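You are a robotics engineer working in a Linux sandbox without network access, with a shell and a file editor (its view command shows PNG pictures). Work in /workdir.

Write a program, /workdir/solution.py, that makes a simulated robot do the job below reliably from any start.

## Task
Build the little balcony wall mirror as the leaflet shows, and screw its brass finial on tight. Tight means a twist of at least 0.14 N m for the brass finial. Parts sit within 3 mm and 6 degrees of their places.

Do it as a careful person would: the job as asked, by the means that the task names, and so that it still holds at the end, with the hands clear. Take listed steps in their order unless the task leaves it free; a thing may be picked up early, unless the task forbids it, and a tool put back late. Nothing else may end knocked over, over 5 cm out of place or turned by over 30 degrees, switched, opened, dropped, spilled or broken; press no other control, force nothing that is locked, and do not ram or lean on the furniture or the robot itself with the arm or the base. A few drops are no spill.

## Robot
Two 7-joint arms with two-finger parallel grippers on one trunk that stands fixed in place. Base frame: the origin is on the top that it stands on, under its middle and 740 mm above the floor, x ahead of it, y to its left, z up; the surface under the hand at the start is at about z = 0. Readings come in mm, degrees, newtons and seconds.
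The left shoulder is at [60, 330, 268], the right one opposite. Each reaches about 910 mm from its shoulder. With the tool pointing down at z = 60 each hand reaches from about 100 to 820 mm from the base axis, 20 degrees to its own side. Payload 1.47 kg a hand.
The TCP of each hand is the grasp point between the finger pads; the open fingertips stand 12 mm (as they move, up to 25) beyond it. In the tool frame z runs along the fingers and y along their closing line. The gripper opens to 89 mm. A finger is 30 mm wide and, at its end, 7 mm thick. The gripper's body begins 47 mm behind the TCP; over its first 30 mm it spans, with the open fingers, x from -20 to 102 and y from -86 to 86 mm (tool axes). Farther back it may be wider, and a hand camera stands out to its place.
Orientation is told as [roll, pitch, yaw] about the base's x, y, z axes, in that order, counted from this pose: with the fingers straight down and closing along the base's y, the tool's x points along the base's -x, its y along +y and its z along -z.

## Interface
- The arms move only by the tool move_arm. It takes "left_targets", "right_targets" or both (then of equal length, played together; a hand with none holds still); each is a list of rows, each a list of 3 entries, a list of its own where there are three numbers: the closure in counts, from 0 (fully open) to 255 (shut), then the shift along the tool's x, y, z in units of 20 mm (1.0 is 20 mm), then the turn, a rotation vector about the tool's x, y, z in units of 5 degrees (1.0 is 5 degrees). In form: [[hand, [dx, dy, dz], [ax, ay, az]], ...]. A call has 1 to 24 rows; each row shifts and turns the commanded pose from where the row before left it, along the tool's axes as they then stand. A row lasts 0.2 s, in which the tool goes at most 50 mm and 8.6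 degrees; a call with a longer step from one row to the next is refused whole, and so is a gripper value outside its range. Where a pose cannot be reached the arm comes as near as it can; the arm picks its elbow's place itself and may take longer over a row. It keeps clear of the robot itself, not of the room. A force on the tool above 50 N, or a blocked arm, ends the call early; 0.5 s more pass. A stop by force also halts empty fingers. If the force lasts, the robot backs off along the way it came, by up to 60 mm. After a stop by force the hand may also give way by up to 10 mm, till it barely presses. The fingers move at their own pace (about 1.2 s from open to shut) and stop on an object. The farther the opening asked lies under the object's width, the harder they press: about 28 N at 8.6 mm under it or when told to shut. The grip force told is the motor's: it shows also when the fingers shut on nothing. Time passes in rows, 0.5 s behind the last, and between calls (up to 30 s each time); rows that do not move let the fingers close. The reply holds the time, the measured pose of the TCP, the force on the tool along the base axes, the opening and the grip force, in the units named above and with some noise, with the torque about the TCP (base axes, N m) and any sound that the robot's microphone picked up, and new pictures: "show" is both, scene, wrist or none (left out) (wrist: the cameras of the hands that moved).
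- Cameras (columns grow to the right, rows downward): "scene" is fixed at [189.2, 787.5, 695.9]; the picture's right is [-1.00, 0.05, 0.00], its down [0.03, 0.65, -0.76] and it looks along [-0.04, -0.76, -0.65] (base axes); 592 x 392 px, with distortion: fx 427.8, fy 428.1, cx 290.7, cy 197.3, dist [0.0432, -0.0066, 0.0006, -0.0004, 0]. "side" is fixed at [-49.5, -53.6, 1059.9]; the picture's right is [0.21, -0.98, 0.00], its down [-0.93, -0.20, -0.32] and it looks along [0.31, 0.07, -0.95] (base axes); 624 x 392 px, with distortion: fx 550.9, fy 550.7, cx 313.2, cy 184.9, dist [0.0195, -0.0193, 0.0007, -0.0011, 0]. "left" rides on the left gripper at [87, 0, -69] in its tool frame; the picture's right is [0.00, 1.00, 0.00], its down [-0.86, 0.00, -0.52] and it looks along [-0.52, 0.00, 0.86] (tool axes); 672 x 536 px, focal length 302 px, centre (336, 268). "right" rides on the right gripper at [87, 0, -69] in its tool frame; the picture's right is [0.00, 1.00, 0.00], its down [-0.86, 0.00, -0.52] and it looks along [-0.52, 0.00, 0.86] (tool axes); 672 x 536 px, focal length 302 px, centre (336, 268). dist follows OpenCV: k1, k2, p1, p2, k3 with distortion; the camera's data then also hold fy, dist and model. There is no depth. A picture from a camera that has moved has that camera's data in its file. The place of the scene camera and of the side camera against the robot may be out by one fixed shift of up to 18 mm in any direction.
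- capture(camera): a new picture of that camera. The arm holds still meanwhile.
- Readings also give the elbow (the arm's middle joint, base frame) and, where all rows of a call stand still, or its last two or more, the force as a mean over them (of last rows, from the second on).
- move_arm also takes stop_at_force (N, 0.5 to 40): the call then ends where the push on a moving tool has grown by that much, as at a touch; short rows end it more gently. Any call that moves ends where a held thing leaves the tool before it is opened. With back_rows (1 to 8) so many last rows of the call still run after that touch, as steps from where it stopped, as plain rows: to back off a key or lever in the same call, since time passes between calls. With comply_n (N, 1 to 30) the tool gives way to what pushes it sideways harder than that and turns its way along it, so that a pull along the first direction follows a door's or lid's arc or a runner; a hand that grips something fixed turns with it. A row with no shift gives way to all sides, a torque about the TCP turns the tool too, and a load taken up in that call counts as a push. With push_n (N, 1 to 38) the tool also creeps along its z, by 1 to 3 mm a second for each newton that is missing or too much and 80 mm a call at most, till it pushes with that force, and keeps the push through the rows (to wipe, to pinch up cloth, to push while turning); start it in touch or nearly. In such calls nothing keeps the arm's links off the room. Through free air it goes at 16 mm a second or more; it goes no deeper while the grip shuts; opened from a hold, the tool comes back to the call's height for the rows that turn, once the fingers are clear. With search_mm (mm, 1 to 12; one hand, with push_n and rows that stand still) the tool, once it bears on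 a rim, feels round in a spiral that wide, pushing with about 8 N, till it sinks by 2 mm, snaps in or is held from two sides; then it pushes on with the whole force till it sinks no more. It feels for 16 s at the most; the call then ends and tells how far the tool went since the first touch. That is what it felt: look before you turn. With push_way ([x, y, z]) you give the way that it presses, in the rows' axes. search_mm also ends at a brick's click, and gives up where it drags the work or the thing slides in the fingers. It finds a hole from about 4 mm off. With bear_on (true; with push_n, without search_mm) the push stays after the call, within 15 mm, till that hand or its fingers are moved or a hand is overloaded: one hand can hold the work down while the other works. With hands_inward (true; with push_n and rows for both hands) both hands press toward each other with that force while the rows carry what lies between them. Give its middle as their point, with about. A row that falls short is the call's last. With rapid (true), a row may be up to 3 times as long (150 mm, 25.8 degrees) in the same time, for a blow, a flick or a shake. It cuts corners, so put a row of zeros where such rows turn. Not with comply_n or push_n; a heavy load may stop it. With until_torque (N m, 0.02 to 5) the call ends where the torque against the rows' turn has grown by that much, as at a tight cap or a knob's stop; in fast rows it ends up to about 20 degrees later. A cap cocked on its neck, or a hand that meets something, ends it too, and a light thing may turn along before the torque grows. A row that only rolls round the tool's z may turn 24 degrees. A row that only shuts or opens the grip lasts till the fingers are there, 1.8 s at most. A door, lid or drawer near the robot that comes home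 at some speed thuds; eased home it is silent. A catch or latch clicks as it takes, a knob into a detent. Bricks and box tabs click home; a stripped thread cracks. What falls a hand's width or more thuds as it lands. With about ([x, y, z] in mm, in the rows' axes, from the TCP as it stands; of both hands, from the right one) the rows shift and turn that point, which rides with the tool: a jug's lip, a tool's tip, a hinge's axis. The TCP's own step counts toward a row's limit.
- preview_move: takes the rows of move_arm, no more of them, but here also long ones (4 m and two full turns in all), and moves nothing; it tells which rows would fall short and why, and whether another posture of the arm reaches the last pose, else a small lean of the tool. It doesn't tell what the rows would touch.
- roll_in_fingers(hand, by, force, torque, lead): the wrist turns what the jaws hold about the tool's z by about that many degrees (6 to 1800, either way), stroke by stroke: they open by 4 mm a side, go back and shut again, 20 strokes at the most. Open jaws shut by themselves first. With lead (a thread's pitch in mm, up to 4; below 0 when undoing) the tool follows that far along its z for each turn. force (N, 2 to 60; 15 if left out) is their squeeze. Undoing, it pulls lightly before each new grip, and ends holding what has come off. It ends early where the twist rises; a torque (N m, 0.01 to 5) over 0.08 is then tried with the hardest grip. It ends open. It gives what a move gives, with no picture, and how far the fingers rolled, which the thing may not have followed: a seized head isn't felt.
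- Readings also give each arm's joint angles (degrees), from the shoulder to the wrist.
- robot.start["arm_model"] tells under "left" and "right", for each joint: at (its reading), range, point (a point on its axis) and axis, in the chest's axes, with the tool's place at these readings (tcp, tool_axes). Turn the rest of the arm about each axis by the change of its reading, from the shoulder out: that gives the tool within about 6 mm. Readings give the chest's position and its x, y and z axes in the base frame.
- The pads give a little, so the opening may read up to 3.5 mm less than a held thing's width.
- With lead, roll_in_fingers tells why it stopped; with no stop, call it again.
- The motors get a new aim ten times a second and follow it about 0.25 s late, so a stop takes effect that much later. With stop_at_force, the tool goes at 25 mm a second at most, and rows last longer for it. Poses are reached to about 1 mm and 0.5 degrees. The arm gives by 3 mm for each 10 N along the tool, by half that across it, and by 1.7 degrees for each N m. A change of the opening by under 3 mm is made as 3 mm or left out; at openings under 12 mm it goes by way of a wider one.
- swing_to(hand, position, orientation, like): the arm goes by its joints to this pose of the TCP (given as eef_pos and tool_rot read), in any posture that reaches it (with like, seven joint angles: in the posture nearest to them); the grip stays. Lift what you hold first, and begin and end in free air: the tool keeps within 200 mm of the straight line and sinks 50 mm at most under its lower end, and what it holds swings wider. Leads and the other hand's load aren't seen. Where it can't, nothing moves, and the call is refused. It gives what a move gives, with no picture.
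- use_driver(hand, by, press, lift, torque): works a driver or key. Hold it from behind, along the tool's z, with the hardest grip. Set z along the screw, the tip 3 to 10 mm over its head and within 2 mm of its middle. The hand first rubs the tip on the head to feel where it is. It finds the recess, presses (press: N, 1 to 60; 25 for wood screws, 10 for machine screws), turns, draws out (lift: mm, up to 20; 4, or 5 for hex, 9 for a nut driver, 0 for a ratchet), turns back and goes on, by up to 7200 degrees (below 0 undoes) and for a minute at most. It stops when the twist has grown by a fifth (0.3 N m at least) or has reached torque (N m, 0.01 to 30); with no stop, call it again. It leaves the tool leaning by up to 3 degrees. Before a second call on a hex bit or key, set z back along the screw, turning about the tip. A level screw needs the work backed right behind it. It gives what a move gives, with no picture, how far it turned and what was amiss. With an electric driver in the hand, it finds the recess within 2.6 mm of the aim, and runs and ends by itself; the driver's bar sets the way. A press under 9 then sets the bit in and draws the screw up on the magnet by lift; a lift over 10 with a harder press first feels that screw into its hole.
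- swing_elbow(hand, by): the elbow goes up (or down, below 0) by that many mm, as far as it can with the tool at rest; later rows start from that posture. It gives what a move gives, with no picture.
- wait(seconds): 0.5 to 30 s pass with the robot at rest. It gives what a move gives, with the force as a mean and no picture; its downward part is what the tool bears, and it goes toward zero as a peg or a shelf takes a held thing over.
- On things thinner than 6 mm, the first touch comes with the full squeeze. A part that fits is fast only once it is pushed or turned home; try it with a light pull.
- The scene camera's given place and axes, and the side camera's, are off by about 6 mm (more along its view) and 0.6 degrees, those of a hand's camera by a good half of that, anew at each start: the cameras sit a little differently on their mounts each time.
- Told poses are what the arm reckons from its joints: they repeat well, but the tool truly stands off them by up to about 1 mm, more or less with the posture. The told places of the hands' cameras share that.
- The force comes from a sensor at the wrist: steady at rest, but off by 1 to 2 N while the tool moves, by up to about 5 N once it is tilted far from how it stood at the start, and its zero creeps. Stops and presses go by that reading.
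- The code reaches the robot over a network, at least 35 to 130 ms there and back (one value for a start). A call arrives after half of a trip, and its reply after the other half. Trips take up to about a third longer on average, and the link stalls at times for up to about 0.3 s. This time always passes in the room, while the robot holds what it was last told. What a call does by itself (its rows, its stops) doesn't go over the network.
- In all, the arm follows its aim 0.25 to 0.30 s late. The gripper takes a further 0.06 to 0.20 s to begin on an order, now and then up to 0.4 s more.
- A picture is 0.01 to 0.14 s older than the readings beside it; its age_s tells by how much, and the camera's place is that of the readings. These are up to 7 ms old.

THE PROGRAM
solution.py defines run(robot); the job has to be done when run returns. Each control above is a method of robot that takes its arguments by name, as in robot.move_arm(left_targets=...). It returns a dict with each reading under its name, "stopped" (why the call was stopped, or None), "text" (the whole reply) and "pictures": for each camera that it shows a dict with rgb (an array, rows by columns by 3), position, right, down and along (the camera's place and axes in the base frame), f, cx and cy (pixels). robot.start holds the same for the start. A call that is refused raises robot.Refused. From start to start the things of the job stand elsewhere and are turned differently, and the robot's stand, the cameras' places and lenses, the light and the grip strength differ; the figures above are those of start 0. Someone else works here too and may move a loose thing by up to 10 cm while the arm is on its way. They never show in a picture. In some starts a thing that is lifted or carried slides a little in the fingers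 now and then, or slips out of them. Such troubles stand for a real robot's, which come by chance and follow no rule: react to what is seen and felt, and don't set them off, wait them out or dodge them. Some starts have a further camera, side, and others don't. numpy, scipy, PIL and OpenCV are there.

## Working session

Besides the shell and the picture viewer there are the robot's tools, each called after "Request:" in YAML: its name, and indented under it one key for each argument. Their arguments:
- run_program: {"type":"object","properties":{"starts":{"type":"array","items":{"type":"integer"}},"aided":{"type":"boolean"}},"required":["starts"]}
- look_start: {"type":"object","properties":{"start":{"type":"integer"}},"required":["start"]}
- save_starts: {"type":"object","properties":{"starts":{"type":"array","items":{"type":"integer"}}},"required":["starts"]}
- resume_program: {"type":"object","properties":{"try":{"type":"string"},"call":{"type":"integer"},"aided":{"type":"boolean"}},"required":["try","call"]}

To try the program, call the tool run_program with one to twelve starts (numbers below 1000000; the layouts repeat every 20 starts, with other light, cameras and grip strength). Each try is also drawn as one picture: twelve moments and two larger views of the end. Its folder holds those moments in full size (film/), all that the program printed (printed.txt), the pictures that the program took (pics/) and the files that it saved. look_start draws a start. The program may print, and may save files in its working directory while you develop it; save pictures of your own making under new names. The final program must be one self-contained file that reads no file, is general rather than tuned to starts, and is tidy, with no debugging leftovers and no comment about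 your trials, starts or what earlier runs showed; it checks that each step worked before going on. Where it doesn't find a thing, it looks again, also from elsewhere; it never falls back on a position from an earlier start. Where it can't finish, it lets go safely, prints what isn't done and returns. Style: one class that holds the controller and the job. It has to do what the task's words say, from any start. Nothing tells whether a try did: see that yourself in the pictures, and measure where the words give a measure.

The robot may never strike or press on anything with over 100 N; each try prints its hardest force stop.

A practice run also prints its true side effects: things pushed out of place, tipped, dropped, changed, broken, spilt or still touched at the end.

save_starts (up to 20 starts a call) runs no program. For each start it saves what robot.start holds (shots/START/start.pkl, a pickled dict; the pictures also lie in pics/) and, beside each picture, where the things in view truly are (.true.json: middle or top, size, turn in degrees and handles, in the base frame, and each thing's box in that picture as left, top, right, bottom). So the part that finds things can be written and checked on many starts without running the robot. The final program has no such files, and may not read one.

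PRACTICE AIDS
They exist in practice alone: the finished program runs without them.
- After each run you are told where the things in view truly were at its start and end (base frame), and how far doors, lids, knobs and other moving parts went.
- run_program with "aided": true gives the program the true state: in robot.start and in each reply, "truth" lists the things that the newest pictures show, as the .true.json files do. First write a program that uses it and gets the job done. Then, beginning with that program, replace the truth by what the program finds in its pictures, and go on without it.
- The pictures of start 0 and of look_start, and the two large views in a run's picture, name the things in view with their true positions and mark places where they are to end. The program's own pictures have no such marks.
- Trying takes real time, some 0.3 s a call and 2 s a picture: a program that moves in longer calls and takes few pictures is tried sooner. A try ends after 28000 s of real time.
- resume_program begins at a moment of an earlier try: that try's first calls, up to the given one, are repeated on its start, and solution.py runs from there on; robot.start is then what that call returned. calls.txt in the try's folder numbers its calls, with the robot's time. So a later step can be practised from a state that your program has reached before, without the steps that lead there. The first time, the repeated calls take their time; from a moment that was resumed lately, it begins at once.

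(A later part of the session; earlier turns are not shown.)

```bash
cd /workdir; cat > tab.py <<'E'
import json,pickle
for s in range(20):
    t=json.load(open(f'shots/{s}/pics/000_scene.true.json'))['things']
    d=pickle.load(open(f'shots/{s}/start.pkl','rb'))
    print('---',s,d['left_eef_pos'],d['right_eef_pos'],d['chest position'],list(d['pictures']), [list(map(float,d['pictures'][c]['position'])) for c in ('scene','side') if c in d['pictures']])
    for o in t: print('   ',o['name'],o['centre'],o['size'],o['yaw'],o['tilt'])
E
python3 tab.py
```

```text
--- 0 [412.3, 210.2, 298.0] [435.9, -155.6, 281.6] [-0.1, 0.0, 268.1] ['scene', 'right', 'left', 'side'] [[189.2, 787.5, 695.9], [-49.5, -53.6, 1059.9]]
    mirror wall sill [303.0, 4.0, 88.0] [170.0, 94.0, 176.0] 111.0 0
    short railing [266.0, 381.0, 24.0] [72.0, 6.0, 38.0] -91.0 0
    short railing [264.0, 285.0, 24.0] [72.0, 6.0, 38.0] -91.0 0
    long railing [325.0, 332.0, 24.0] [156.0, 6.0, 38.0] -91.0 0
    turned pillar [213.0, 375.0, 66.0] [17.0, 17.0, 118.0] -91.0 0
    turned pillar [211.0, 295.0, 66.0] [17.0, 17.0, 118.0] -91.0 0
    red canopy [356.0, -262.0, 16.0] [160.0, 86.0, 22.0] -91.0 0
    white dome [247.0, -237.0, 19.0] [51.0, 51.0, 28.0] 76.0 0
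    brass finial [101.0, -181.0, 10.0] [21.0, 21.0, 32.0] -151.0 90
    balcony mirror leaflet [589.0, -231.0, 133.0] [420.0, 193.0, 265.0] -95.0 0
    canopy tray [317.0, -262.0, 7.0] [210.0, 200.0, 13.0] -91.0 0
    railing tray [270.0, 333.0, 8.0] [210.0, 180.0, 16.0] -91.0 0
--- 1 [361.9, 388.8, 328.5] [461.8, 27.2, 329.4] [-0.2, -0.0, 267.9] ['scene', 'right', 'left', 'side'] [[237.8, 757.8, 823.7], [-170.2, 304.6, 1355.8]]
    mirror wall sill [255.0, 125.0, 88.0] [170.0, 94.0, 176.0] 40.0 0
    short railing [311.0, 471.0, 24.0] [72.0, 6.0, 38.0] -90.0 0
    short railing [312.0, 375.0, 24.0] [72.0, 6.0, 38.0] -90.0 0
    long railing [371.0, 423.0, 24.0] [156.0, 6.0, 38.0] -90.0 0
    turned pillar [258.0, 463.0, 66.0] [17.0, 17.0, 118.0] -90.0 0
    turned pillar [258.0, 383.0, 66.0] [17.0, 17.0, 118.0] -90.0 0
    red canopy [349.0, -150.0, 16.0] [160.0, 86.0, 22.0] -90.0 0
    white dome [242.0, -87.0, 19.0] [51.0, 51.0, 28.0] 47.0 0
    brass finial [122.0, -172.0, 10.0] [21.0, 21.0, 32.0] 62.0 90
    balcony mirror leaflet [536.0, -101.0, 133.0] [420.0, 193.0, 265.0] -87.0 0
    railing tray [316.0, 423.0, 8.0] [210.0, 180.0, 16.0] -90.0 0
    canopy tray [310.0, -150.0, 7.0] [210.0, 200.0, 13.0] -90.0 0
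--- 2 [116.9, 726.4, 270.0] [500.7, -18.7, 338.7] [-0.1, -0.0, 268.0] ['scene', 'right', 'left', 'side'] [[-94.4, 3.5, 760.7], [546.1, 1106.4, 462.2]]
    mirror wall sill [255.0, 89.0, 88.0] [170.0, 94.0, 176.0] 79.0 0
    short railing [250.0, 412.0, 24.0] [72.0, 6.0, 38.0] -101.0 0
    short railing [232.0, 318.0, 24.0] [72.0, 6.0, 38.0] -101.0 0
    long railing [300.0, 353.0, 24.0] [156.0, 6.0, 38.0] -101.0 0
    turned pillar [197.0, 414.0, 66.0] [17.0, 17.0, 118.0] -101.0 0
    turned pillar [182.0, 335.0, 66.0] [17.0, 17.0, 118.0] -101.0 0
    red canopy [304.0, -222.0, 16.0] [160.0, 86.0, 22.0] -91.0 0
    white dome [39.0, -208.0, 14.0] [51.0, 51.0, 28.0] 51.0 0
    brass finial [122.0, -160.0, 10.0] [21.0, 21.0, 32.0] -119.0 90
    balcony mirror leaflet [493.0, -254.0, 133.0] [420.0, 193.0, 265.0] -94.0 0
--- 3 [383.3, 80.2, 343.0] [272.6, -669.4, 277.4] [0.0, -0.1, 268.1] ['scene', 'right', 'left', 'side'] [[-137.4, 252.5, 943.3], [228.4, 712.7, 503.6]]
    mirror wall sill [288.0, -112.0, 88.0] [170.0, 94.0, 176.0] -9.0 0
    short railing [297.0, 276.0, 24.0] [72.0, 6.0, 38.0] -100.0 0
    short railing [281.0, 181.0, 24.0] [72.0, 6.0, 38.0] -100.0 0
    long railing [348.0, 218.0, 24.0] [156.0, 6.0, 38.0] -100.0 0
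    turned pillar [244.0, 277.0, 66.0] [17.0, 17.0, 118.0] -100.0 0
    turned pillar [230.0, 198.0, 66.0] [17.0, 17.0, 118.0] -100.0 0
    red canopy [349.0, -350.0, 16.0] [160.0, 86.0, 22.0] -90.0 0
    white dome [175.0, -386.0, 14.0] [51.0, 51.0, 28.0] -127.0 0
    brass finial [256.0, -361.0, 15.0] [21.0, 21.0, 32.0] 31.0 90
    railing tray [294.0, 227.0, 8.0] [210.0, 180.0, 16.0] -100.0 0
    canopy tray [310.0, -350.0, 7.0] [210.0, 200.0, 13.0] -90.0 0
--- 4 [428.9, 174.0, 273.7] [374.7, -116.2, 304.3] [0.1, -0.1, 268.0] ['scene', 'right', 'left', 'side'] [[-88.2, -4.0, 765.3], [293.5, 804.9, 541.9]]
    mirror wall sill [235.0, 5.0, 88.0] [170.0, 94.0, 176.0] -115.0 0
    short railing [310.0, 324.0, 24.0] [72.0, 6.0, 38.0] -91.0 0
    short railing [308.0, 228.0, 24.0] [72.0, 6.0, 38.0] -91.0 0
    long railing [369.0, 275.0, 24.0] [156.0, 6.0, 38.0] -91.0 0
    turned pillar [256.0, 317.0, 66.0] [17.0, 17.0, 118.0] -91.0 0
    turned pillar [255.0, 237.0, 66.0] [17.0, 17.0, 118.0] -91.0 0
    red canopy [298.0, -227.0, 16.0] [160.0, 86.0, 22.0] 7.0 0
    white dome [140.0, -251.0, 14.0] [51.0, 51.0, 28.0] -164.0 0
    brass finial [248.0, -305.0, 21.0] [21.0, 21.0, 32.0] -90.0 0
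    railing tray [314.0, 276.0, 8.0] [210.0, 180.0, 16.0] -91.0 0
    balcony mirror leaflet [590.0, -204.0, 133.0] [420.0, 193.0, 265.0] -98.0 0
    canopy tray [310.0, -250.0, 7.0] [210.0, 200.0, 13.0] -90.0 0
--- 5 [408.6, 217.2, 309.7] [387.0, -60.4, 347.2] [0.2, 0.0, 268.3] ['scene', 'right', 'left', 'side'] [[341.1, 792.9, 655.8], [-60.7, 183.1, 1033.9]]
    mirror wall sill [267.0, 106.0, 88.0] [170.0, 94.0, 176.0] -175.0 0
    short railing [270.0, 367.0, 24.0] [72.0, 6.0, 38.0] -85.0 0
    short railing [278.0, 271.0, 24.0] [72.0, 6.0, 38.0] -85.0 0
    long railing [334.0, 324.0, 24.0] [156.0, 6.0, 38.0] -85.0 0
    turned pillar [218.0, 355.0, 66.0] [17.0, 17.0, 118.0] -85.0 0
    turned pillar [224.0, 275.0, 66.0] [17.0, 17.0, 118.0] -85.0 0
    red canopy [349.0, -250.0, 16.0] [160.0, 86.0, 22.0] -90.0 0
    white dome [117.0, -194.0, 14.0] [51.0, 51.0, 28.0] -102.0 0
    brass finial [248.0, -305.0, 21.0] [21.0, 21.0, 32.0] -90.0 0
    railing tray [279.0, 320.0, 8.0] [210.0, 180.0, 16.0] -85.0 0
    balcony mirror leaflet [592.0, -225.0, 133.0] [420.0, 193.0, 265.0] -96.0 0
    canopy tray [310.0, -250.0, 7.0] [210.0, 200.0, 13.0] -90.0 0
--- 6 [414.4, 438.7, 342.4] [454.9, 82.0, 266.2] [0.1, -0.0, 268.0] ['scene', 'right', 'left', 'side'] [[-95.1, 24.5, 763.3], [289.8, 952.9, 544.2]]
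    mirror wall sill [233.0, 60.0, 88.0] [170.0, 94.0, 176.0] -156.0 0
    short railing [264.0, 485.0, 24.0] [72.0, 6.0, 38.0] -90.0 0
    short railing [264.0, 389.0, 24.0] [72.0, 6.0, 38.0] -90.0 0
    long railing [324.0, 436.0, 24.0] [156.0, 6.0, 38.0] -90.0 0
    turned pillar [211.0, 477.0, 66.0] [17.0, 17.0, 118.0] -90.0 0
    turned pillar [211.0, 397.0, 66.0] [17.0, 17.0, 118.0] -90.0 0
    red canopy [299.0, -150.0, 16.0] [160.0, 86.0, 22.0] -90.0 0
    white dome [204.0, -105.0, 19.0] [51.0, 51.0, 28.0] -90.0 0
    brass finial [116.0, -88.0, 10.0] [21.0, 21.0, 32.0] -7.0 90
    balcony mirror leaflet [519.0, -133.0, 133.0] [420.0, 193.0, 265.0] -89.0 0
    railing tray [269.0, 437.0, 8.0] [210.0, 180.0, 16.0] -90.0 0
    canopy tray [260.0, -150.0, 7.0] [210.0, 200.0, 13.0] -90.0 0
--- 7 [375.7, 271.4, 326.1] [449.0, -111.9, 267.4] [0.1, -0.1, 268.0] ['scene', 'right', 'left', 'side'] [[299.9, 782.8, 622.0], [20.9, 219.5, 1029.6]]
    mirror wall sill [333.0, 62.0, 88.0] [170.0, 94.0, 176.0] 73.0 0
    short railing [304.0, 351.0, 24.0] [72.0, 6.0, 38.0] -103.0 0
    short railing [282.0, 257.0, 24.0] [72.0, 6.0, 38.0] -103.0 0
    long railing [352.0, 290.0, 24.0] [156.0, 6.0, 38.0] -103.0 0
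    turned pillar [251.0, 355.0, 66.0] [17.0, 17.0, 118.0] -103.0 0
    turned pillar [232.0, 277.0, 66.0] [17.0, 17.0, 118.0] -103.0 0
    red canopy [353.0, -187.0, 16.0] [160.0, 86.0, 22.0] -90.0 0
    white dome [39.0, -141.0, 14.0] [51.0, 51.0, 28.0] -75.0 0
    brass finial [59.0, -231.0, 10.0] [21.0, 21.0, 32.0] -71.0 90
    balcony mirror leaflet [549.0, -224.0, 133.0] [420.0, 193.0, 265.0] -93.0 0
    canopy tray [314.0, -187.0, 7.0] [210.0, 200.0, 13.0] -90.0 0
    railing tray [298.0, 303.0, 8.0] [210.0, 180.0, 16.0] -103.0 0
--- 8 [461.8, 230.2, 269.2] [431.8, -166.9, 271.2] [-0.1, -0.1, 268.1] ['scene', 'right', 'left', 'side'] [[402.3, 735.4, 675.2], [-90.3, 80.7, 1062.0]]
    mirror wall sill [209.0, 34.0, 88.0] [170.0, 94.0, 176.0] -103.0 0
    short railing [216.0, 325.0, 24.0] [72.0, 6.0, 38.0] -90.0 0
    short railing [216.0, 229.0, 24.0] [72.0, 6.0, 38.0] -90.0 0
    long railing [276.0, 277.0, 24.0] [156.0, 6.0, 38.0] -90.0 0
    turned pillar [163.0, 317.0, 66.0] [17.0, 17.0, 118.0] -90.0 0
    turned pillar [163.0, 237.0, 66.0] [17.0, 17.0, 118.0] -90.0 0
    red canopy [299.0, -250.0, 16.0] [160.0, 86.0, 22.0] -90.0 0
    white dome [204.0, -205.0, 19.0] [51.0, 51.0, 28.0] -90.0 0
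    brass finial [67.0, -214.0, 10.0] [21.0, 21.0, 32.0] -168.0 90
    balcony mirror leaflet [534.0, -229.0, 133.0] [420.0, 193.0, 265.0] -80.0 0
    canopy tray [260.0, -250.0, 7.0] [210.0, 200.0, 13.0] -90.0 0
    railing tray [221.0, 277.0, 8.0] [210.0, 180.0, 16.0] -90.0 0
--- 9 [386.5, 330.3, 314.1] [462.2, -22.2, 348.6] [-0.1, 0.1, 267.8] ['scene', 'right', 'left', 'side'] [[428.9, -524.6, 817.3], [89.6, 973.4, 421.6]]
    mirror wall sill [258.0, 0.0, 88.0] [170.0, 94.0, 176.0] 12.0 0
    short railing [288.0, 469.0, 24.0] [72.0, 6.0, 38.0] -80.0 0
    short railing [304.0, 374.0, 24.0] [72.0, 6.0, 38.0] -80.0 0
    long railing [355.0, 431.0, 24.0] [156.0, 6.0, 38.0] -80.0 0
    turned pillar [237.0, 452.0, 66.0] [17.0, 17.0, 118.0] -80.0 0
    turned pillar [250.0, 373.0, 66.0] [17.0, 17.0, 118.0] -80.0 0
    red canopy [339.0, -192.0, 16.0] [160.0, 86.0, 22.0] -90.0 0
    white dome [228.0, -119.0, 19.0] [51.0, 51.0, 28.0] 12.0 0
    brass finial [154.0, -189.0, 10.0] [21.0, 21.0, 32.0] 140.0 90
    balcony mirror leaflet [570.0, -166.0, 133.0] [420.0, 193.0, 265.0] -102.0 0
    railing tray [301.0, 422.0, 8.0] [210.0, 180.0, 16.0] -80.0 0
    canopy tray [300.0, -192.0, 7.0] [210.0, 200.0, 13.0] -90.0 0
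--- 10 [338.5, 196.5, 341.4] [368.4, -132.6, 346.1] [-0.0, 0.0, 267.9] ['scene', 'right', 'left', 'side'] [[-714.5, 929.2, 1243.8], [271.2, 870.7, 558.8]]
    mirror wall sill [251.0, 0.0, 88.0] [170.0, 94.0, 176.0] 121.0 0
    short railing [282.0, 384.0, 24.0] [72.0, 6.0, 38.0] -79.0 0
    short railing [300.0, 290.0, 24.0] [72.0, 6.0, 38.0] -79.0 0
    long railing [350.0, 348.0, 24.0] [156.0, 6.0, 38.0] -79.0 0
    turned pillar [231.0, 366.0, 66.0] [17.0, 17.0, 118.0] -79.0 0
    turned pillar [247.0, 287.0, 66.0] [17.0, 17.0, 118.0] -79.0 0
    red canopy [349.0, -250.0, 16.0] [160.0, 86.0, 22.0] -90.0 0
    white dome [254.0, -205.0, 19.0] [51.0, 51.0, 28.0] -90.0 0
    brass finial [171.0, -197.0, 10.0] [21.0, 21.0, 32.0] -110.0 90
    balcony mirror leaflet [563.0, -248.0, 133.0] [420.0, 193.0, 265.0] -84.0 0
    canopy tray [310.0, -250.0, 7.0] [210.0, 200.0, 13.0] -90.0 0
    railing tray [296.0, 338.0, 8.0] [210.0, 180.0, 16.0] -79.0 0
--- 11 [377.9, 266.9, 335.9] [461.5, -32.7, 368.9] [0.1, 0.1, 267.9] ['scene', 'right', 'left', 'side'] [[519.4, 1096.4, 789.1], [-481.6, 1486.3, 525.9]]
    mirror wall sill [265.0, 66.0, 88.0] [170.0, 94.0, 176.0] -162.0 0
    short railing [287.0, 370.0, 24.0] [72.0, 6.0, 38.0] -102.0 0
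    short railing [266.0, 277.0, 24.0] [72.0, 6.0, 38.0] -102.0 0
    long railing [335.0, 311.0, 24.0] [156.0, 6.0, 38.0] -102.0 0
    turned pillar [233.0, 374.0, 66.0] [17.0, 17.0, 118.0] -102.0 0
    turned pillar [216.0, 296.0, 66.0] [17.0, 17.0, 118.0] -102.0 0
    red canopy [350.0, -204.0, 16.0] [160.0, 86.0, 22.0] -90.0 0
    white dome [160.0, -156.0, 14.0] [51.0, 51.0, 28.0] 112.0 0
    brass finial [91.0, -161.0, 10.0] [21.0, 21.0, 32.0] 42.0 90
    balcony mirror leaflet [572.0, -155.0, 133.0] [420.0, 193.0, 265.0] -88.0 0
    railing tray [282.0, 323.0, 8.0] [210.0, 180.0, 16.0] -102.0 0
    canopy tray [311.0, -204.0, 7.0] [210.0, 200.0, 13.0] -90.0 0
--- 12 [68.0, 730.5, 311.9] [390.5, 30.1, 322.6] [-0.2, 0.1, 268.2] ['scene', 'right', 'left', 'side'] [[-85.4, 13.6, 768.5], [283.2, 1174.0, 462.3]]
    mirror wall sill [249.0, 175.0, 88.0] [170.0, 94.0, 176.0] 37.0 0
    short railing [261.0, 455.0, 24.0] [72.0, 6.0, 38.0] -98.0 0
    short railing [247.0, 361.0, 24.0] [72.0, 6.0, 38.0] -98.0 0
    long railing [313.0, 399.0, 24.0] [156.0, 6.0, 38.0] -98.0 0
    turned pillar [207.0, 455.0, 66.0] [17.0, 17.0, 118.0] -98.0 0
    turned pillar [195.0, 376.0, 66.0] [17.0, 17.0, 118.0] -98.0 0
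    red canopy [283.0, -98.0, 16.0] [160.0, 86.0, 22.0] 87.0 0
    white dome [42.0, -166.0, 14.0] [51.0, 51.0, 28.0] 2.0 0
    brass finial [203.0, -95.0, 15.0] [21.0, 21.0, 32.0] -132.0 90
    balcony mirror leaflet [517.0, -166.0, 133.0] [420.0, 193.0, 265.0] -100.0 0
    canopy tray [266.0, -117.0, 7.0] [210.0, 200.0, 13.0] -92.0 0
--- 13 [440.0, 471.6, 335.2] [390.5, -33.6, 310.3] [-0.3, 0.0, 268.1] ['scene', 'right', 'left', 'side'] [[-90.6, 16.1, 764.7], [292.7, 957.8, 393.1]]
    mirror wall sill [313.0, 100.0, 88.0] [170.0, 94.0, 176.0] 93.0 0
    short railing [259.0, 397.0, 24.0] [72.0, 6.0, 38.0] -69.0 0
    short railing [293.0, 308.0, 24.0] [72.0, 6.0, 38.0] -69.0 0
    long railing [332.0, 374.0, 24.0] [156.0, 6.0, 38.0] -69.0 0
    turned pillar [212.0, 371.0, 66.0] [17.0, 17.0, 118.0] -69.0 0
    turned pillar [240.0, 296.0, 66.0] [17.0, 17.0, 118.0] -69.0 0
    red canopy [329.0, -201.0, 16.0] [160.0, 86.0, 22.0] -88.0 0
    white dome [233.0, -158.0, 19.0] [51.0, 51.0, 28.0] -88.0 0
    brass finial [130.0, -155.0, 10.0] [21.0, 21.0, 32.0] -165.0 90
    balcony mirror leaflet [540.0, -247.0, 133.0] [420.0, 193.0, 265.0] -90.0 0
    canopy tray [290.0, -202.0, 7.0] [210.0, 200.0, 13.0] -88.0 0
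    railing tray [280.0, 354.0, 8.0] [210.0, 180.0, 16.0] -69.0 0
--- 14 [79.7, 729.9, 301.6] [387.0, 58.5, 329.7] [-0.1, 0.1, 267.9] ['scene', 'right', 'left', 'side'] [[491.8, 1311.8, 985.9], [-255.7, 529.4, 1046.5]]
    mirror wall sill [264.0, 148.0, 88.0] [170.0, 94.0, 176.0] 177.0 0
    short railing [293.0, 470.0, 24.0] [72.0, 6.0, 38.0] -76.0 0
    short railing [315.0, 377.0, 24.0] [72.0, 6.0, 38.0] -76.0 0
    long railing [362.0, 437.0, 24.0] [156.0, 6.0, 38.0] -76.0 0
    turned pillar [243.0, 449.0, 66.0] [17.0, 17.0, 118.0] -76.0 0
    turned pillar [262.0, 372.0, 66.0] [17.0, 17.0, 118.0] -76.0 0
    red canopy [349.0, -150.0, 16.0] [160.0, 86.0, 22.0] -90.0 0
    white dome [183.0, -199.0, 14.0] [51.0, 51.0, 28.0] 40.0 0
    brass finial [118.0, -157.0, 10.0] [21.0, 21.0, 32.0] -84.0 90
    canopy tray [310.0, -150.0, 7.0] [210.0, 200.0, 13.0] -90.0 0
    balcony mirror leaflet [573.0, -202.0, 133.0] [420.0, 193.0, 265.0] -78.0 0
--- 15 [363.6, 145.9, 344.2] [429.3, -173.2, 279.0] [0.1, -0.0, 268.1] ['scene', 'right', 'left', 'side'] [[580.0, 1285.9, 1174.9], [-86.9, -9.1, 1071.6]]
    mirror wall sill [351.0, 3.0, 88.0] [170.0, 94.0, 176.0] 81.0 0
    short railing [262.0, 346.0, 24.0] [72.0, 6.0, 38.0] -80.0 0
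    short railing [279.0, 251.0, 24.0] [72.0, 6.0, 38.0] -80.0 0
    long railing [330.0, 309.0, 24.0] [156.0, 6.0, 38.0] -80.0 0
    turned pillar [212.0, 329.0, 66.0] [17.0, 17.0, 118.0] -80.0 0
    turned pillar [226.0, 250.0, 66.0] [17.0, 17.0, 118.0] -80.0 0
    red canopy [345.0, -282.0, 16.0] [160.0, 86.0, 22.0] -89.0 0
    white dome [240.0, -220.0, 19.0] [51.0, 51.0, 28.0] 110.0 0
    brass finial [136.0, -210.0, 10.0] [21.0, 21.0, 32.0] 33.0 90
    balcony mirror leaflet [539.0, -270.0, 133.0] [420.0, 193.0, 265.0] -86.0 0
    canopy tray [306.0, -283.0, 7.0] [210.0, 200.0, 13.0] -89.0 0
    railing tray [276.0, 300.0, 8.0] [210.0, 180.0, 16.0] -80.0 0
--- 16 [386.9, -59.5, 306.7] [389.7, -470.2, 327.0] [-0.1, 0.0, 268.1] ['scene', 'right', 'left', 'side'] [[114.6, -762.1, 888.7], [-445.6, -704.3, 483.8]]
    mirror wall sill [242.0, -163.0, 88.0] [170.0, 94.0, 176.0] -52.0 0
    short railing [286.0, 144.0, 24.0] [72.0, 6.0, 38.0] -97.0 0
    short railing [275.0, 48.0, 24.0] [72.0, 6.0, 38.0] -97.0 0
    long railing [340.0, 89.0, 24.0] [156.0, 6.0, 38.0] -97.0 0
    turned pillar [232.0, 142.0, 66.0] [17.0, 17.0, 118.0] -97.0 0
    turned pillar [223.0, 63.0, 66.0] [17.0, 17.0, 118.0] -97.0 0
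    red canopy [344.0, -412.0, 16.0] [160.0, 86.0, 22.0] -89.0 0
    white dome [89.0, -458.0, 14.0] [51.0, 51.0, 28.0] 5.0 0
    brass finial [225.0, -402.0, 15.0] [21.0, 21.0, 32.0] -74.0 90
    balcony mirror leaflet [576.0, -456.0, 133.0] [420.0, 193.0, 265.0] -99.0 0
    canopy tray [305.0, -413.0, 7.0] [210.0, 200.0, 13.0] -89.0 0
    railing tray [285.0, 95.0, 8.0] [210.0, 180.0, 16.0] -97.0 0
--- 17 [462.0, 33.5, 370.5] [422.3, -272.6, 284.3] [0.2, 0.1, 268.0] ['scene', 'right', 'left', 'side'] [[414.2, 582.4, 737.3], [36.7, -183.0, 1055.0]]
    mirror wall sill [264.0, -62.0, 88.0] [170.0, 94.0, 176.0] 73.0 0
    short railing [305.0, 238.0, 24.0] [72.0, 6.0, 38.0] -114.0 0
    short railing [267.0, 150.0, 24.0] [72.0, 6.0, 38.0] -114.0 0
    long railing [341.0, 170.0, 24.0] [156.0, 6.0, 38.0] -114.0 0
    turned pillar [253.0, 252.0, 66.0] [17.0, 17.0, 118.0] -114.0 0
    turned pillar [221.0, 179.0, 66.0] [17.0, 17.0, 118.0] -114.0 0
    red canopy [329.0, -329.0, 16.0] [160.0, 86.0, 22.0] -80.0 0
    white dome [216.0, -291.0, 19.0] [51.0, 51.0, 28.0] 154.0 0
    brass finial [213.0, -360.0, 15.0] [21.0, 21.0, 32.0] 154.0 90
    balcony mirror leaflet [558.0, -313.0, 133.0] [420.0, 193.0, 265.0] -91.0 0
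    canopy tray [291.0, -336.0, 7.0] [210.0, 200.0, 13.0] -80.0 0
    railing tray [290.0, 192.0, 8.0] [210.0, 180.0, 16.0] -114.0 0
--- 18 [372.3, 120.0, 317.1] [433.8, -251.8, 320.4] [-0.1, 0.1, 268.1] ['scene', 'right', 'left', 'side'] [[-375.0, 913.4, 1398.6], [-144.5, 1083.8, 611.5]]
    mirror wall sill [321.0, -28.0, 88.0] [170.0, 94.0, 176.0] 107.0 0
    short railing [317.0, 323.0, 24.0] [72.0, 6.0, 38.0] -115.0 0
    short railing [276.0, 236.0, 24.0] [72.0, 6.0, 38.0] -115.0 0
    long railing [351.0, 254.0, 24.0] [156.0, 6.0, 38.0] -115.0 0
    turned pillar [266.0, 338.0, 66.0] [17.0, 17.0, 118.0] -115.0 0
    turned pillar [231.0, 266.0, 66.0] [17.0, 17.0, 118.0] -115.0 0
    red canopy [344.0, -322.0, 16.0] [160.0, 86.0, 22.0] -87.0 0
    white dome [247.0, -342.0, 19.0] [51.0, 51.0, 28.0] -99.0 0
    brass finial [143.0, -246.0, 10.0] [21.0, 21.0, 32.0] -43.0 90
    balcony mirror leaflet [593.0, -268.0, 133.0] [420.0, 193.0, 265.0] -91.0 0
    canopy tray [305.0, -324.0, 7.0] [210.0, 200.0, 13.0] -87.0 0
    railing tray [301.0, 277.0, 8.0] [210.0, 180.0, 16.0] -115.0 0
--- 19 [399.1, 233.9, 318.6] [425.2, -183.1, 279.8] [0.1, -0.1, 268.0] ['scene', 'right', 'left', 'side'] [[324.5, 699.5, 763.8], [148.4, 1223.8, 479.8]]
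    mirror wall sill [259.0, -15.0, 88.0] [170.0, 94.0, 176.0] 107.0 0
    short railing [318.0, 351.0, 24.0] [72.0, 6.0, 38.0] -101.0 0
    short railing [300.0, 257.0, 24.0] [72.0, 6.0, 38.0] -101.0 0
    long railing [368.0, 292.0, 24.0] [156.0, 6.0, 38.0] -101.0 0
    turned pillar [264.0, 353.0, 66.0] [17.0, 17.0, 118.0] -101.0 0
    turned pillar [249.0, 275.0, 66.0] [17.0, 17.0, 118.0] -101.0 0
    red canopy [322.0, -270.0, 16.0] [160.0, 86.0, 22.0] -88.0 0
    white dome [216.0, -244.0, 19.0] [51.0, 51.0, 28.0] 178.0 0
    brass finial [96.0, -204.0, 10.0] [21.0, 21.0, 32.0] -60.0 90
    balcony mirror leaflet [554.0, -220.0, 133.0] [420.0, 193.0, 265.0] -103.0 0
    canopy tray [283.0, -271.0, 7.0] [210.0, 200.0, 13.0] -88.0 0
    railing tray [314.0, 303.0, 8.0] [210.0, 180.0, 16.0] -101.0 0
```

```bash
cd /workdir; cat > mont.py <<'E'
import pickle,cv2,numpy as np,sys
def mont(starts,cam,out,cols=3):
    ims=[]
    for s in starts:
        d=pickle.load(open(f'shots/{s}/start.pkl','rb'))
        im=np.zeros((400,640,3),np.uint8) if cam in('scene','side') else np.zeros((536,672,3),np.uint8)
        a=d['pictures'][cam]['rgb'][:im.shape[0],:im.shape[1],::-1]
        im[:a.shape[0],:a.shape[1]]=a
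        cv2.putText(im,str(s),(5,25),0,0.9,(0,0,255),2)
        ims.append(im)
    while len(ims)%cols: ims.append(np.zeros_like(ims[0]))
    cv2.imwrite(out,np.vstack([np.hstack(ims[i:i+cols]) for i in range(0,len(ims),cols)]))
mont(range(0,9),'scene','pics/m_scene0.png')
mont(range(9,20),'scene','pics/m_scene1.png')
E
python3 mont.py
```

```text
(no output)
```

View /workdir/pics/m_scene0.png

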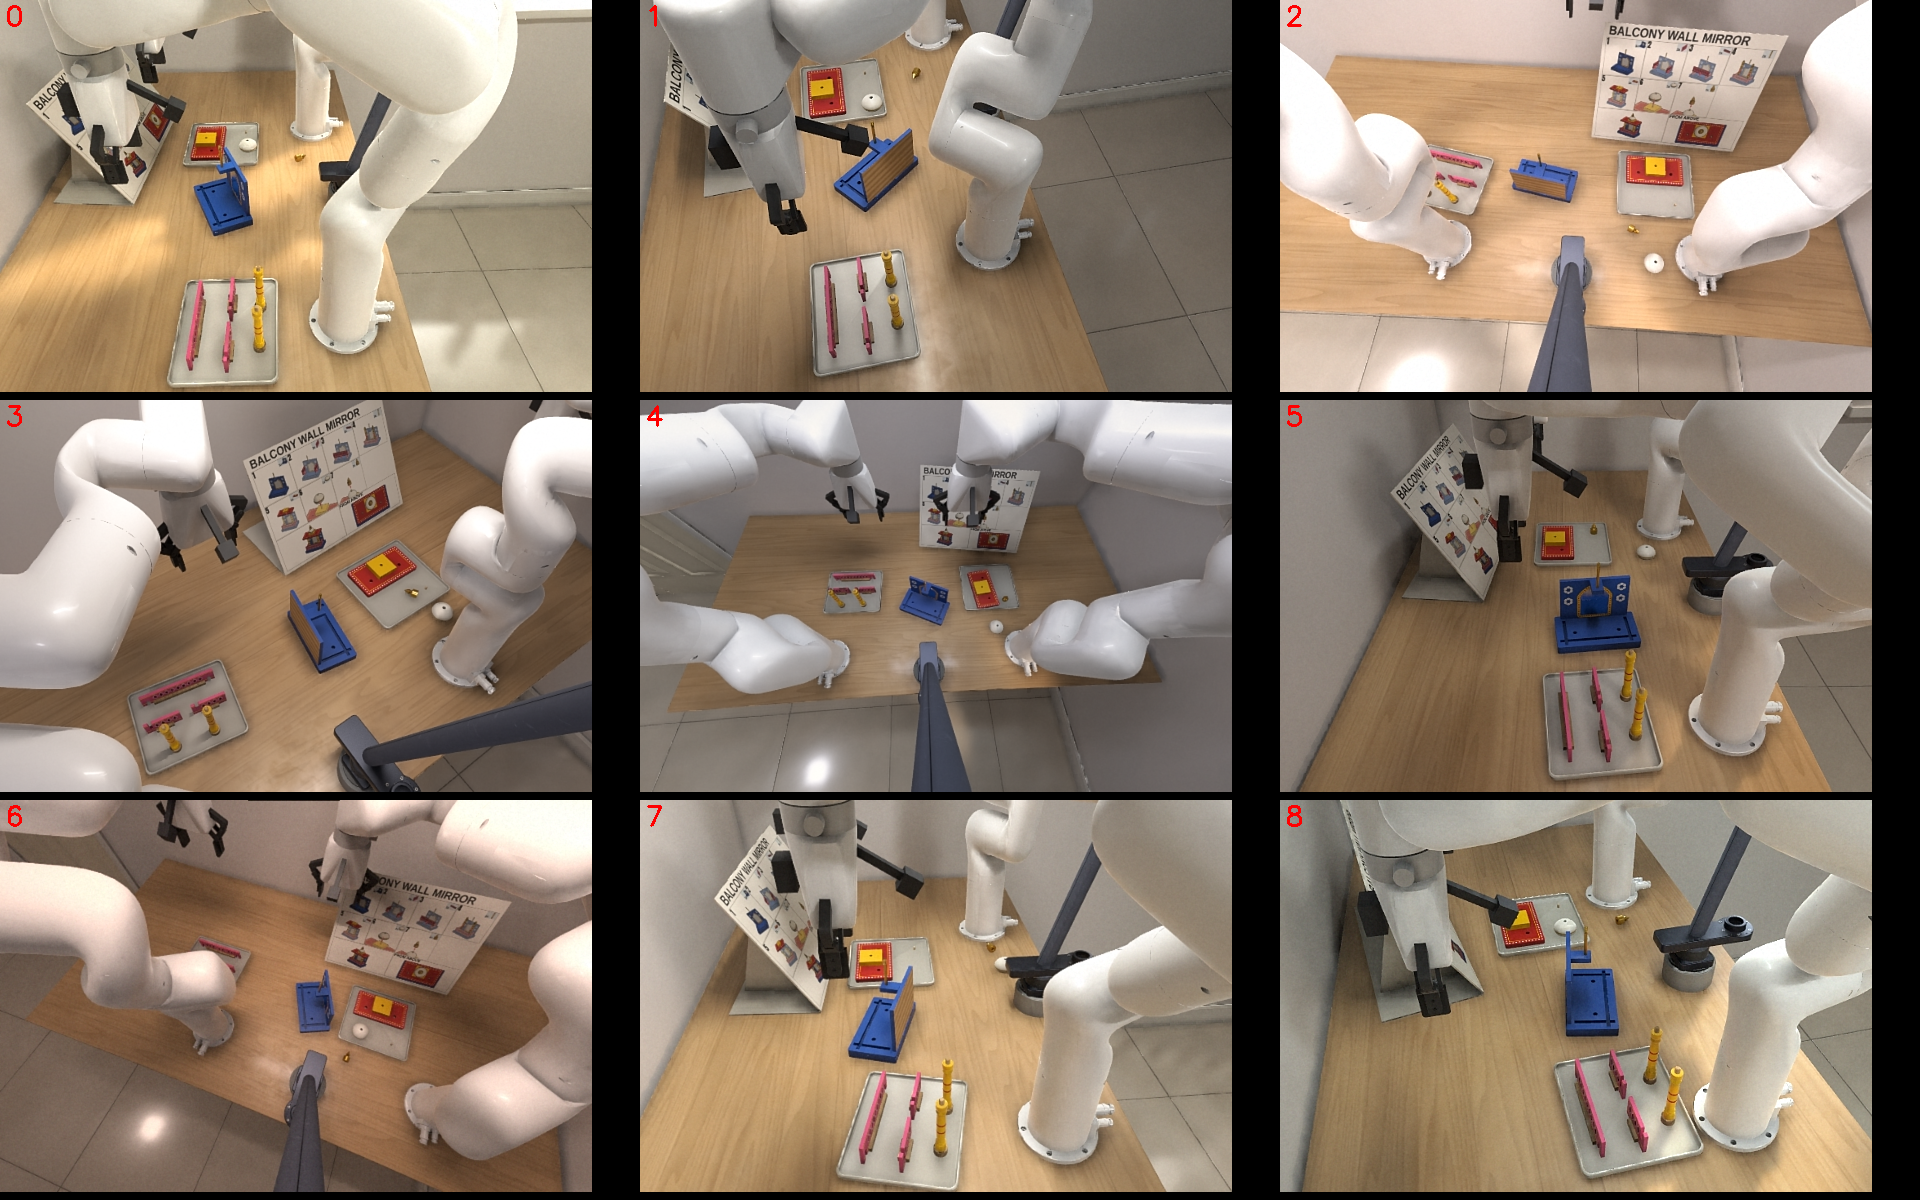

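View /workdir/pics/m_scene1.png

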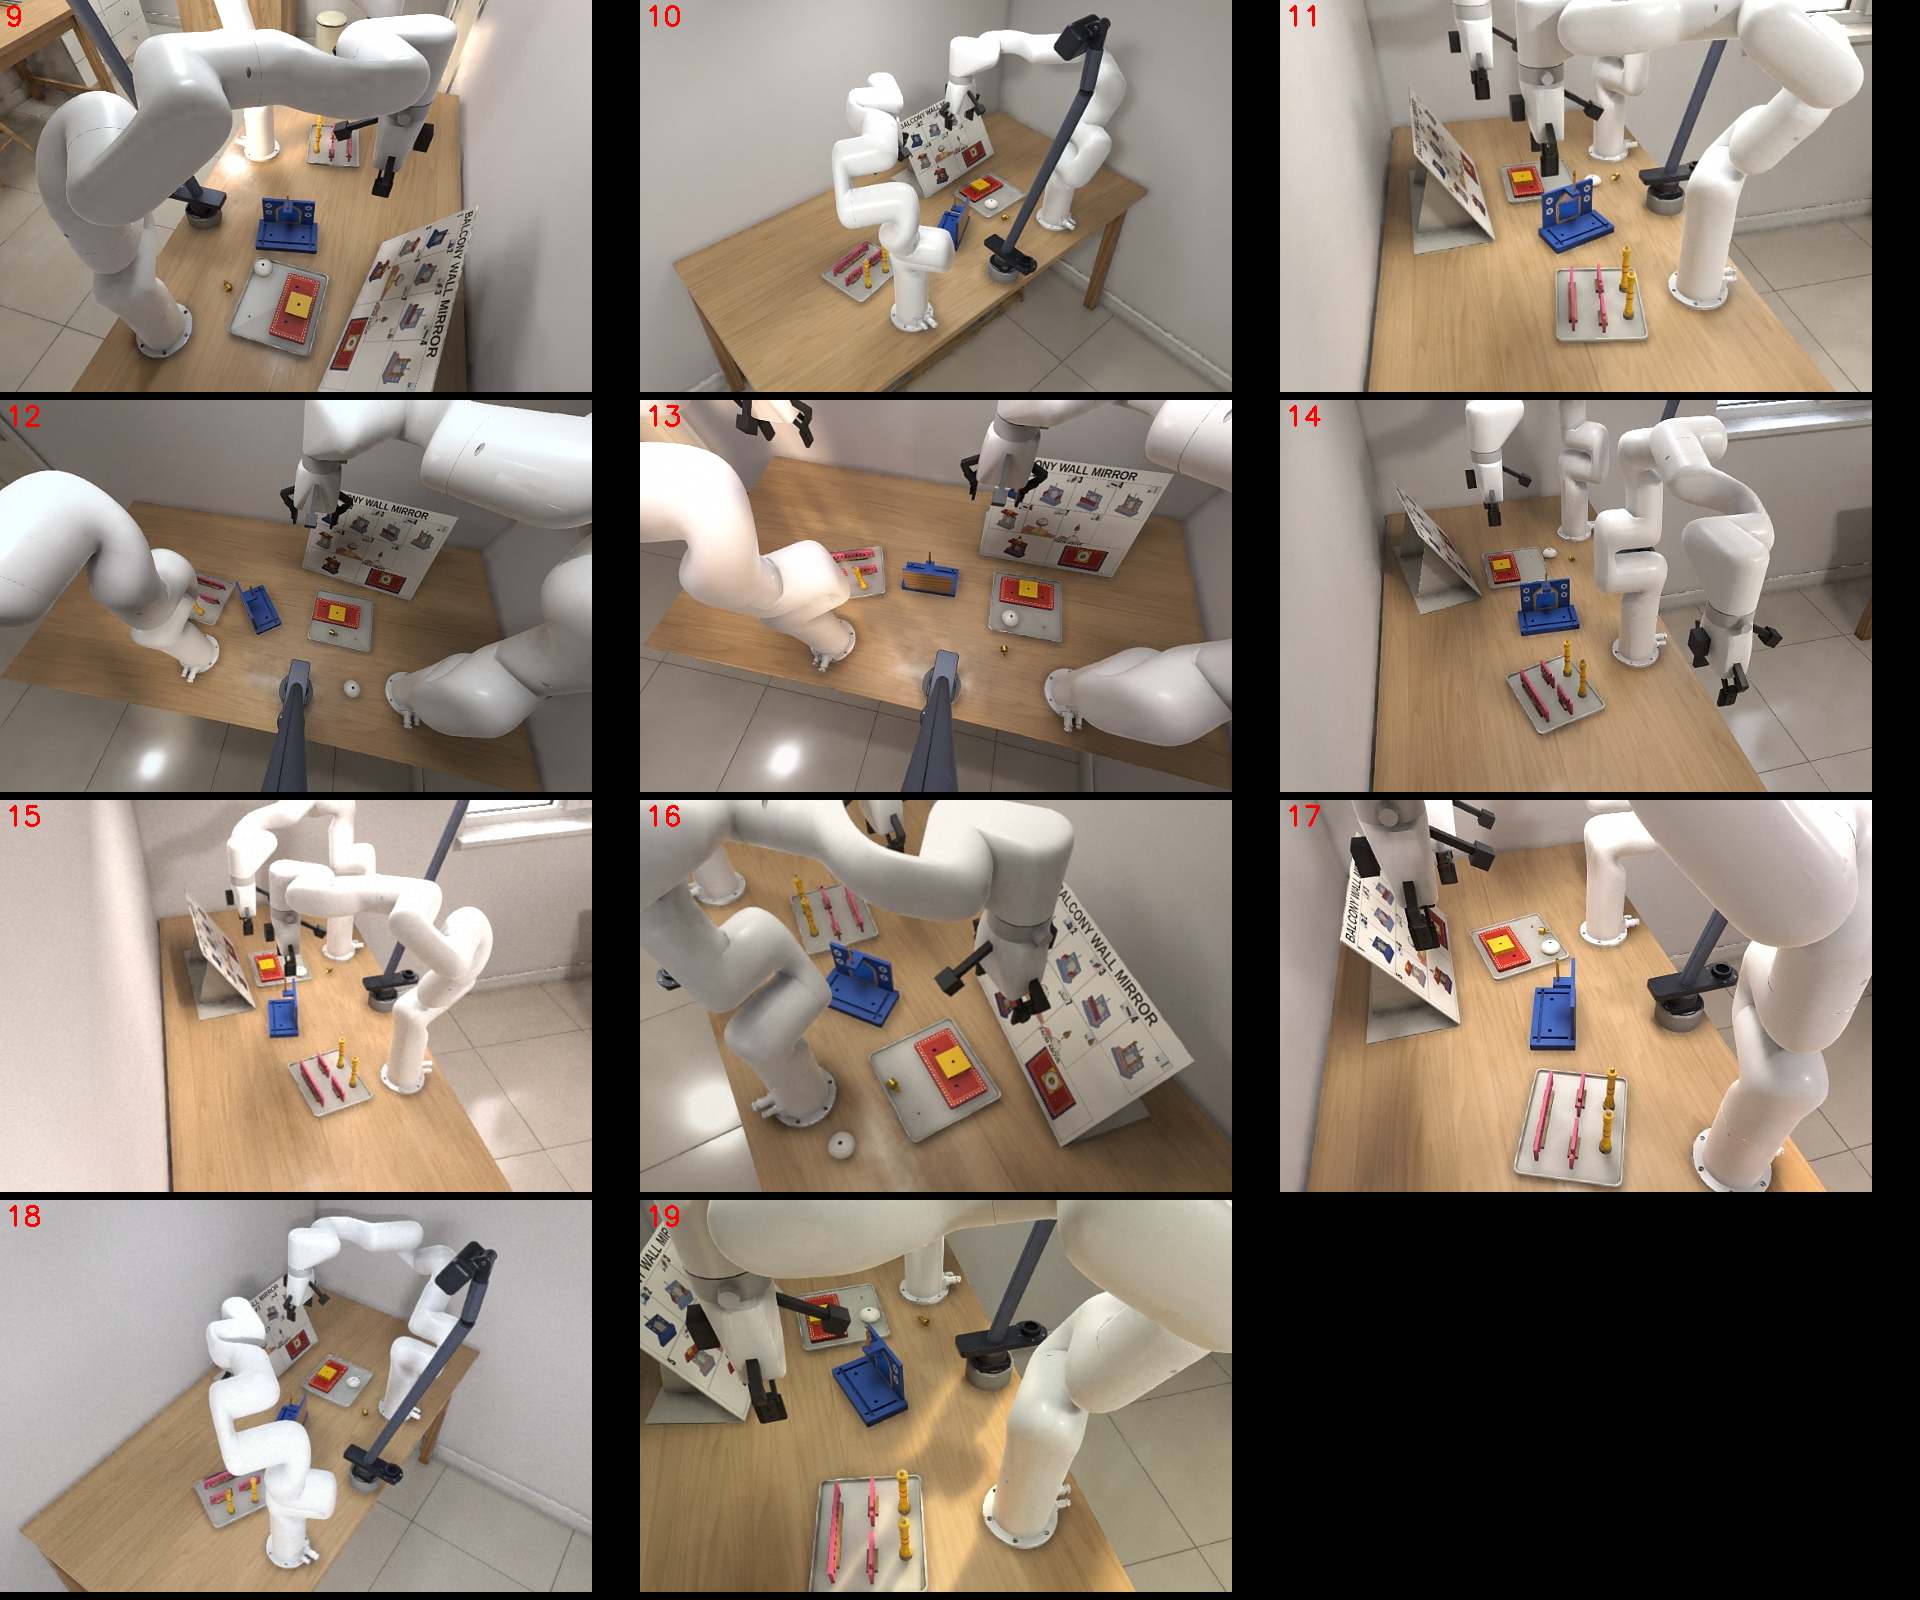

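```bash
cd /workdir; mkdir -p dev; cat > dev/base.py <<'E'
import numpy as np, cv2, pickle
from scipy.spatial.transform import Rotation as Rot
R0=np.diag([-1.,1,-1])
def rmat(rpy): return Rot.from_euler('xyz',rpy,degrees=True).as_matrix()@R0
def rpy(R): return Rot.from_matrix(R@R0).as_euler('xyz',degrees=True)
class B:
    def __init__(s,robot):
        s.r=robot; s.st=robot.start; s.grip={'left':0,'right':0}; s.n=0
    def pose(s,h): return np.array(s.st[h+'_eef_pos'],float), rmat(s.st[h+'_tool_rot'])
    def rows(s,h,p1,R1,step=45,ang=8,p0=None,R0_=None):
        p0,Ra=s.pose(h) if p0 is None else (p0,R0_)
        rv=Rot.from_matrix(Ra.T@R1).as_rotvec()
        n=int(max(1,np.ceil(np.linalg.norm(p1-p0)/step),np.ceil(np.degrees(np.linalg.norm(rv))/ang)))
        out=[];R=Ra
        for i in range(n):
            out.append([s.grip[h],(R.T@(p1-p0)/n/20).tolist(),(np.degrees(rv)/n/5).tolist()])
            R=R@Rot.from_rotvec(rv/n).as_matrix()
        return out
    def go(s,h,p,R,step=45,ang=8,**kw):
        rows=s.rows(h,np.array(p,float),R,step,ang)
        for i in range(0,len(rows),24):
            s.st=s.r.move_arm(**{h+'_targets':rows[i:i+24]},**kw)
        q,Q=s.pose(h)
        print('go',h,np.round(p,1),np.round(rpy(R),1),'->',q,s.st[h+'_tool_rot'],s.st['stopped'],s.st[h+'_joint angles'],s.st[h+'_force'])
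        return s.st
    def snap(s,h,name):
        r=s.r.capture(camera=h); s.st=r
        pic=r['pictures'][h]
        pickle.dump(dict(pic=pic,truth=r.get('truth'),read={k:v for k,v in r.items() if k not in('pictures',)}),open(name+'.pkl','wb'))
        return pic
    def view(s,h,target,dist,yaw,elev):
        # camera looks at target, heading yaw, elevation elev below the horizon
        R=rmat([0,elev-58.9,yaw])
        along=R@np.array([-0.517,0,0.856]); c=np.array(target)-along*dist
        return s.go(h,c-R@np.array([87,0,-69.]),R)
E
cat dev/base.py > solution.py; cat >> solution.py <<'E'
def run(robot):
    b=B(robot)
    print(robot.start.get('truth'))
    print([m for m in dir(robot) if not m.startswith('_')])
    b.go('right',[400,-230,330],rmat([0,0,0]))
    b.view('right',[565,-230,130],260,-5,40); b.snap('right','leaf0')
    b.view('right',[590,-130,170],190,-5,35); b.snap('right','leaf1')
    b.view('right',[575,-330,170],190,-5,35); b.snap('right','leaf2')
    b.view('right',[530,-130,80],190,-5,45); b.snap('right','leaf3')
    b.view('right',[520,-320,80],190,-5,45); b.snap('right','leaf4')
    b.go('right',[350,-250,250],rmat([0,20,0]));b.snap('right','can0')
    b.view('right',[356,-262,20],190,0,80); b.snap('right','can1')
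    b.view('right',[247,-237,20],170,0,80); b.snap('right','dome')
    b.go('right',[300,-200,250],rmat([0,0,0]))
    b.go('right',[300,-200,250],rmat([0,0,90]))
    b.go('right',[220,-200,250],rmat([0,0,160]))
    b.view('right',[101,-181,10],160,160,60); b.snap('right','fin')
    b.go('right',[220,-200,250],rmat([0,0,160]))
    b.go('right',[300,-300,300],rmat([0,0,60]))
    b.view('left',[303,4,60],300,-90,70); b.snap('left','sill0')
    b.view('left',[303,4,60],280,-159,59); b.snap('left','sill1')
    b.view('left',[303,4,80],220,-159,35); b.snap('left','sill2')
    b.go('left',[380,100,300],rmat([0,0,-159]))
    b.view('left',[270,333,30],280,-180,60); b.snap('left','tray0')
    b.view('left',[270,333,30],220,-180,40); b.snap('left','tray1')
    b.go('left',[380,330,250],rmat([0,0,-180]))
    b.view('left',[270,333,30],260,-90,60); b.snap('left','tray2')
E
```

```text
(no output)
```

Request:
run_program:
  starts: [0]
  aided: true

```text
start 0: the program crashed; ended at 2 s after 3 calls; force stops 0; side effects: none; picture: runs/002_start0/film.png
truly, at the start (base frame, mm): mirror wall sill middle [303.0, 4.0, 88.0], turned 111.0 degrees; short railing middle [266.0, 381.0, 24.0], turned -91.0 degrees; short railing middle [264.0, 285.0, 24.0], turned -91.0 degrees; long railing middle [325.0, 332.0, 24.0], turned -91.0 degrees; turned pillar middle [213.0, 375.0, 66.0], turned -91.0 degrees; turned pillar middle [211.0, 295.0, 66.0], turned -91.0 degrees; red canopy middle [356.0, -262.0, 16.0], turned -91.0 degrees; white dome middle [247.0, -237.0, 19.0], turned 76.0 degrees; brass finial middle [101.0, -181.0, 10.0], turned -151.0 degrees; balcony mirror leaflet middle [589.0, -231.0, 133.0], turned -95.0 degrees; canopy tray middle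 [317.0, -262.0, 7.0], turned -91.0 degrees; railing tray middle [270.0, 333.0, 8.0], turned -91.0 degrees
truly, at the end (base frame, mm): mirror wall sill middle [303.0, 4.0, 88.0], turned 111.0 degrees; short railing middle [266.0, 381.0, 24.0], turned -91.0 degrees; short railing middle [264.0, 285.0, 24.0], turned -91.0 degrees; long railing middle [325.0, 332.0, 24.0], turned -91.0 degrees; turned pillar middle [213.0, 375.0, 66.0], turned -91.0 degrees; turned pillar middle [211.0, 295.0, 66.0], turned -91.0 degrees; red canopy middle [356.0, -262.0, 16.0], turned -91.0 degrees; white dome middle [247.0, -237.0, 19.0], turned 76.0 degrees; brass finial middle [101.0, -181.0, 10.0], turned -151.0 degrees; balcony mirror leaflet middle [589.0, -231.0, 133.0], turned -95.0 degrees; canopy tray middle [317.0, -262.0, 7.0], turned -91.0 degrees; railing tray middle [270.0, 333.0, 8.0], turned -91.0 degrees
.0, 24.0], 'size': [156.0, 6.0, 38.0], 'yaw': -91.0, 'tilt': 0, 'foot_top_z': [5.0, 43.0]}, {'name': 'turned pillar', 'centre': [213.0, 375.0, 66.0], 'size': [17.0, 17.0, 118.0], 'yaw': -91.0, 'tilt': 0, 'foot_top_z': [7.0, 125.0]}, {'name': 'turned pillar', 'centre': [211.0, 295.0, 66.0], 'size': [17.0, 17.0, 118.0], 'yaw': -91.0, 'tilt': 0, 'foot_top_z': [7.0, 125.0]}, {'name': 'red canopy', 'centre': [356.0, -262.0, 16.0], 'size': [160.0, 86.0, 22.0], 'yaw': -91.0, 'tilt': 0, 'foot_top_z': [5.0, 27.0]}, {'name': 'white dome', 'centre': [247.0, -237.0, 19.0], 'size': [51.0, 51.0, 28.0], 'yaw': 76.0, 'tilt': 0, 'foot_top_z': [5.0, 33.0]}, {'name': 'brass finial', 'centre': [101.0, -181.0, 10.0], 'size': [21.0, 21.0, 32.0], 'yaw': -151.0, 'tilt': 90, 'foot_top_z': [0.0, 21.0]}, {'name': 'balcony mirror leaflet', 'centre': [589.0, -231.0, 133.0], 'size': [420.0, 193.0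, 265.0], 'yaw': -95.0, 'tilt': 0, 'foot_top_z': [0.0, 265.0]}, {'name': 'canopy tray', 'centre': [317.0, -262.0, 7.0], 'size': [210.0, 200.0, 13.0], 'yaw': -91.0, 'tilt': 0, 'foot_top_z': [0.0, 13.0]}, {'name': 'railing tray', 'centre': [270.0, 333.0, 8.0], 'size': [210.0, 180.0, 16.0], 'yaw': -91.0, 'tilt': 0, 'foot_top_z': [0.0, 16.0]}]
['Refused', 'start']
go right [ 400 -230  330] [0. 0. 0.] -> [ 399.6 -229.8  329.8] [0.1, -0.2, 0.1] None [73.8, -36.3, -41.8, 122.8, -23.3, 86.1, -140.5] [-0.3, 0.1, -0.2]
go right [ 470.8 -221.8  259.9] [  0.  -18.9  -5. ] -> [ 470.9 -222.4  259.7] [0.0, -18.4, -5.4] None [70.2, -32.1, -45.4, 136.6, -39.2, 56.4, -129.0] [-0.4, -0.6, -0.5]
Traceback (most recent call last):
  File "solution.py", line 42, in run
    b.view('right',[590,-130,170],190,-5,35); b.snap('right','leaf1')
    ~~~~~~^^^^^^^^^^^^^^^^^^^^^^^^^^^^^^^^^^
  File "solution.py", line 35, in view
    return s.go(h,c-R@np.array([87,0,-69.]),R)
           ~~~~^^^^^^^^^^^^^^^^^^^^^^^^^^^^^^^
  File "solution.py", line 20, in go
    rows=s.rows(h,np.array(p,float),R,step,ang)
  File "solution.py", line 11, in rows
    p0,Ra=s.pose(h) if p0 is None else (p0,R0_)
          ~~~~~~^^^
  File "solution.py", line 9, in pose
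    def pose(s,h): return np.array(s.st[h+'_eef_pos'],float), rmat(s.st[h+'_tool_rot'])
                                   ~~~~^^^^^^^^^^^^^^
KeyError: 'right_eef_pos'
```

```bash
cd /workdir; sed -i 's/r=s.r.capture(camera=h); s.st=r/r=s.r.capture(camera=h); s.st={**s.st,**r}; print(list(r)) if s.n==0 else None; s.n+=1; r=s.st/' solution.py dev/base.py; sed -i "/print(robot.start.get('truth'))/d" solution.py; ls runs/*
```

```text
calls.txt
film
film.png
leaf0.pkl
pics
printed.txt
solution.py
```

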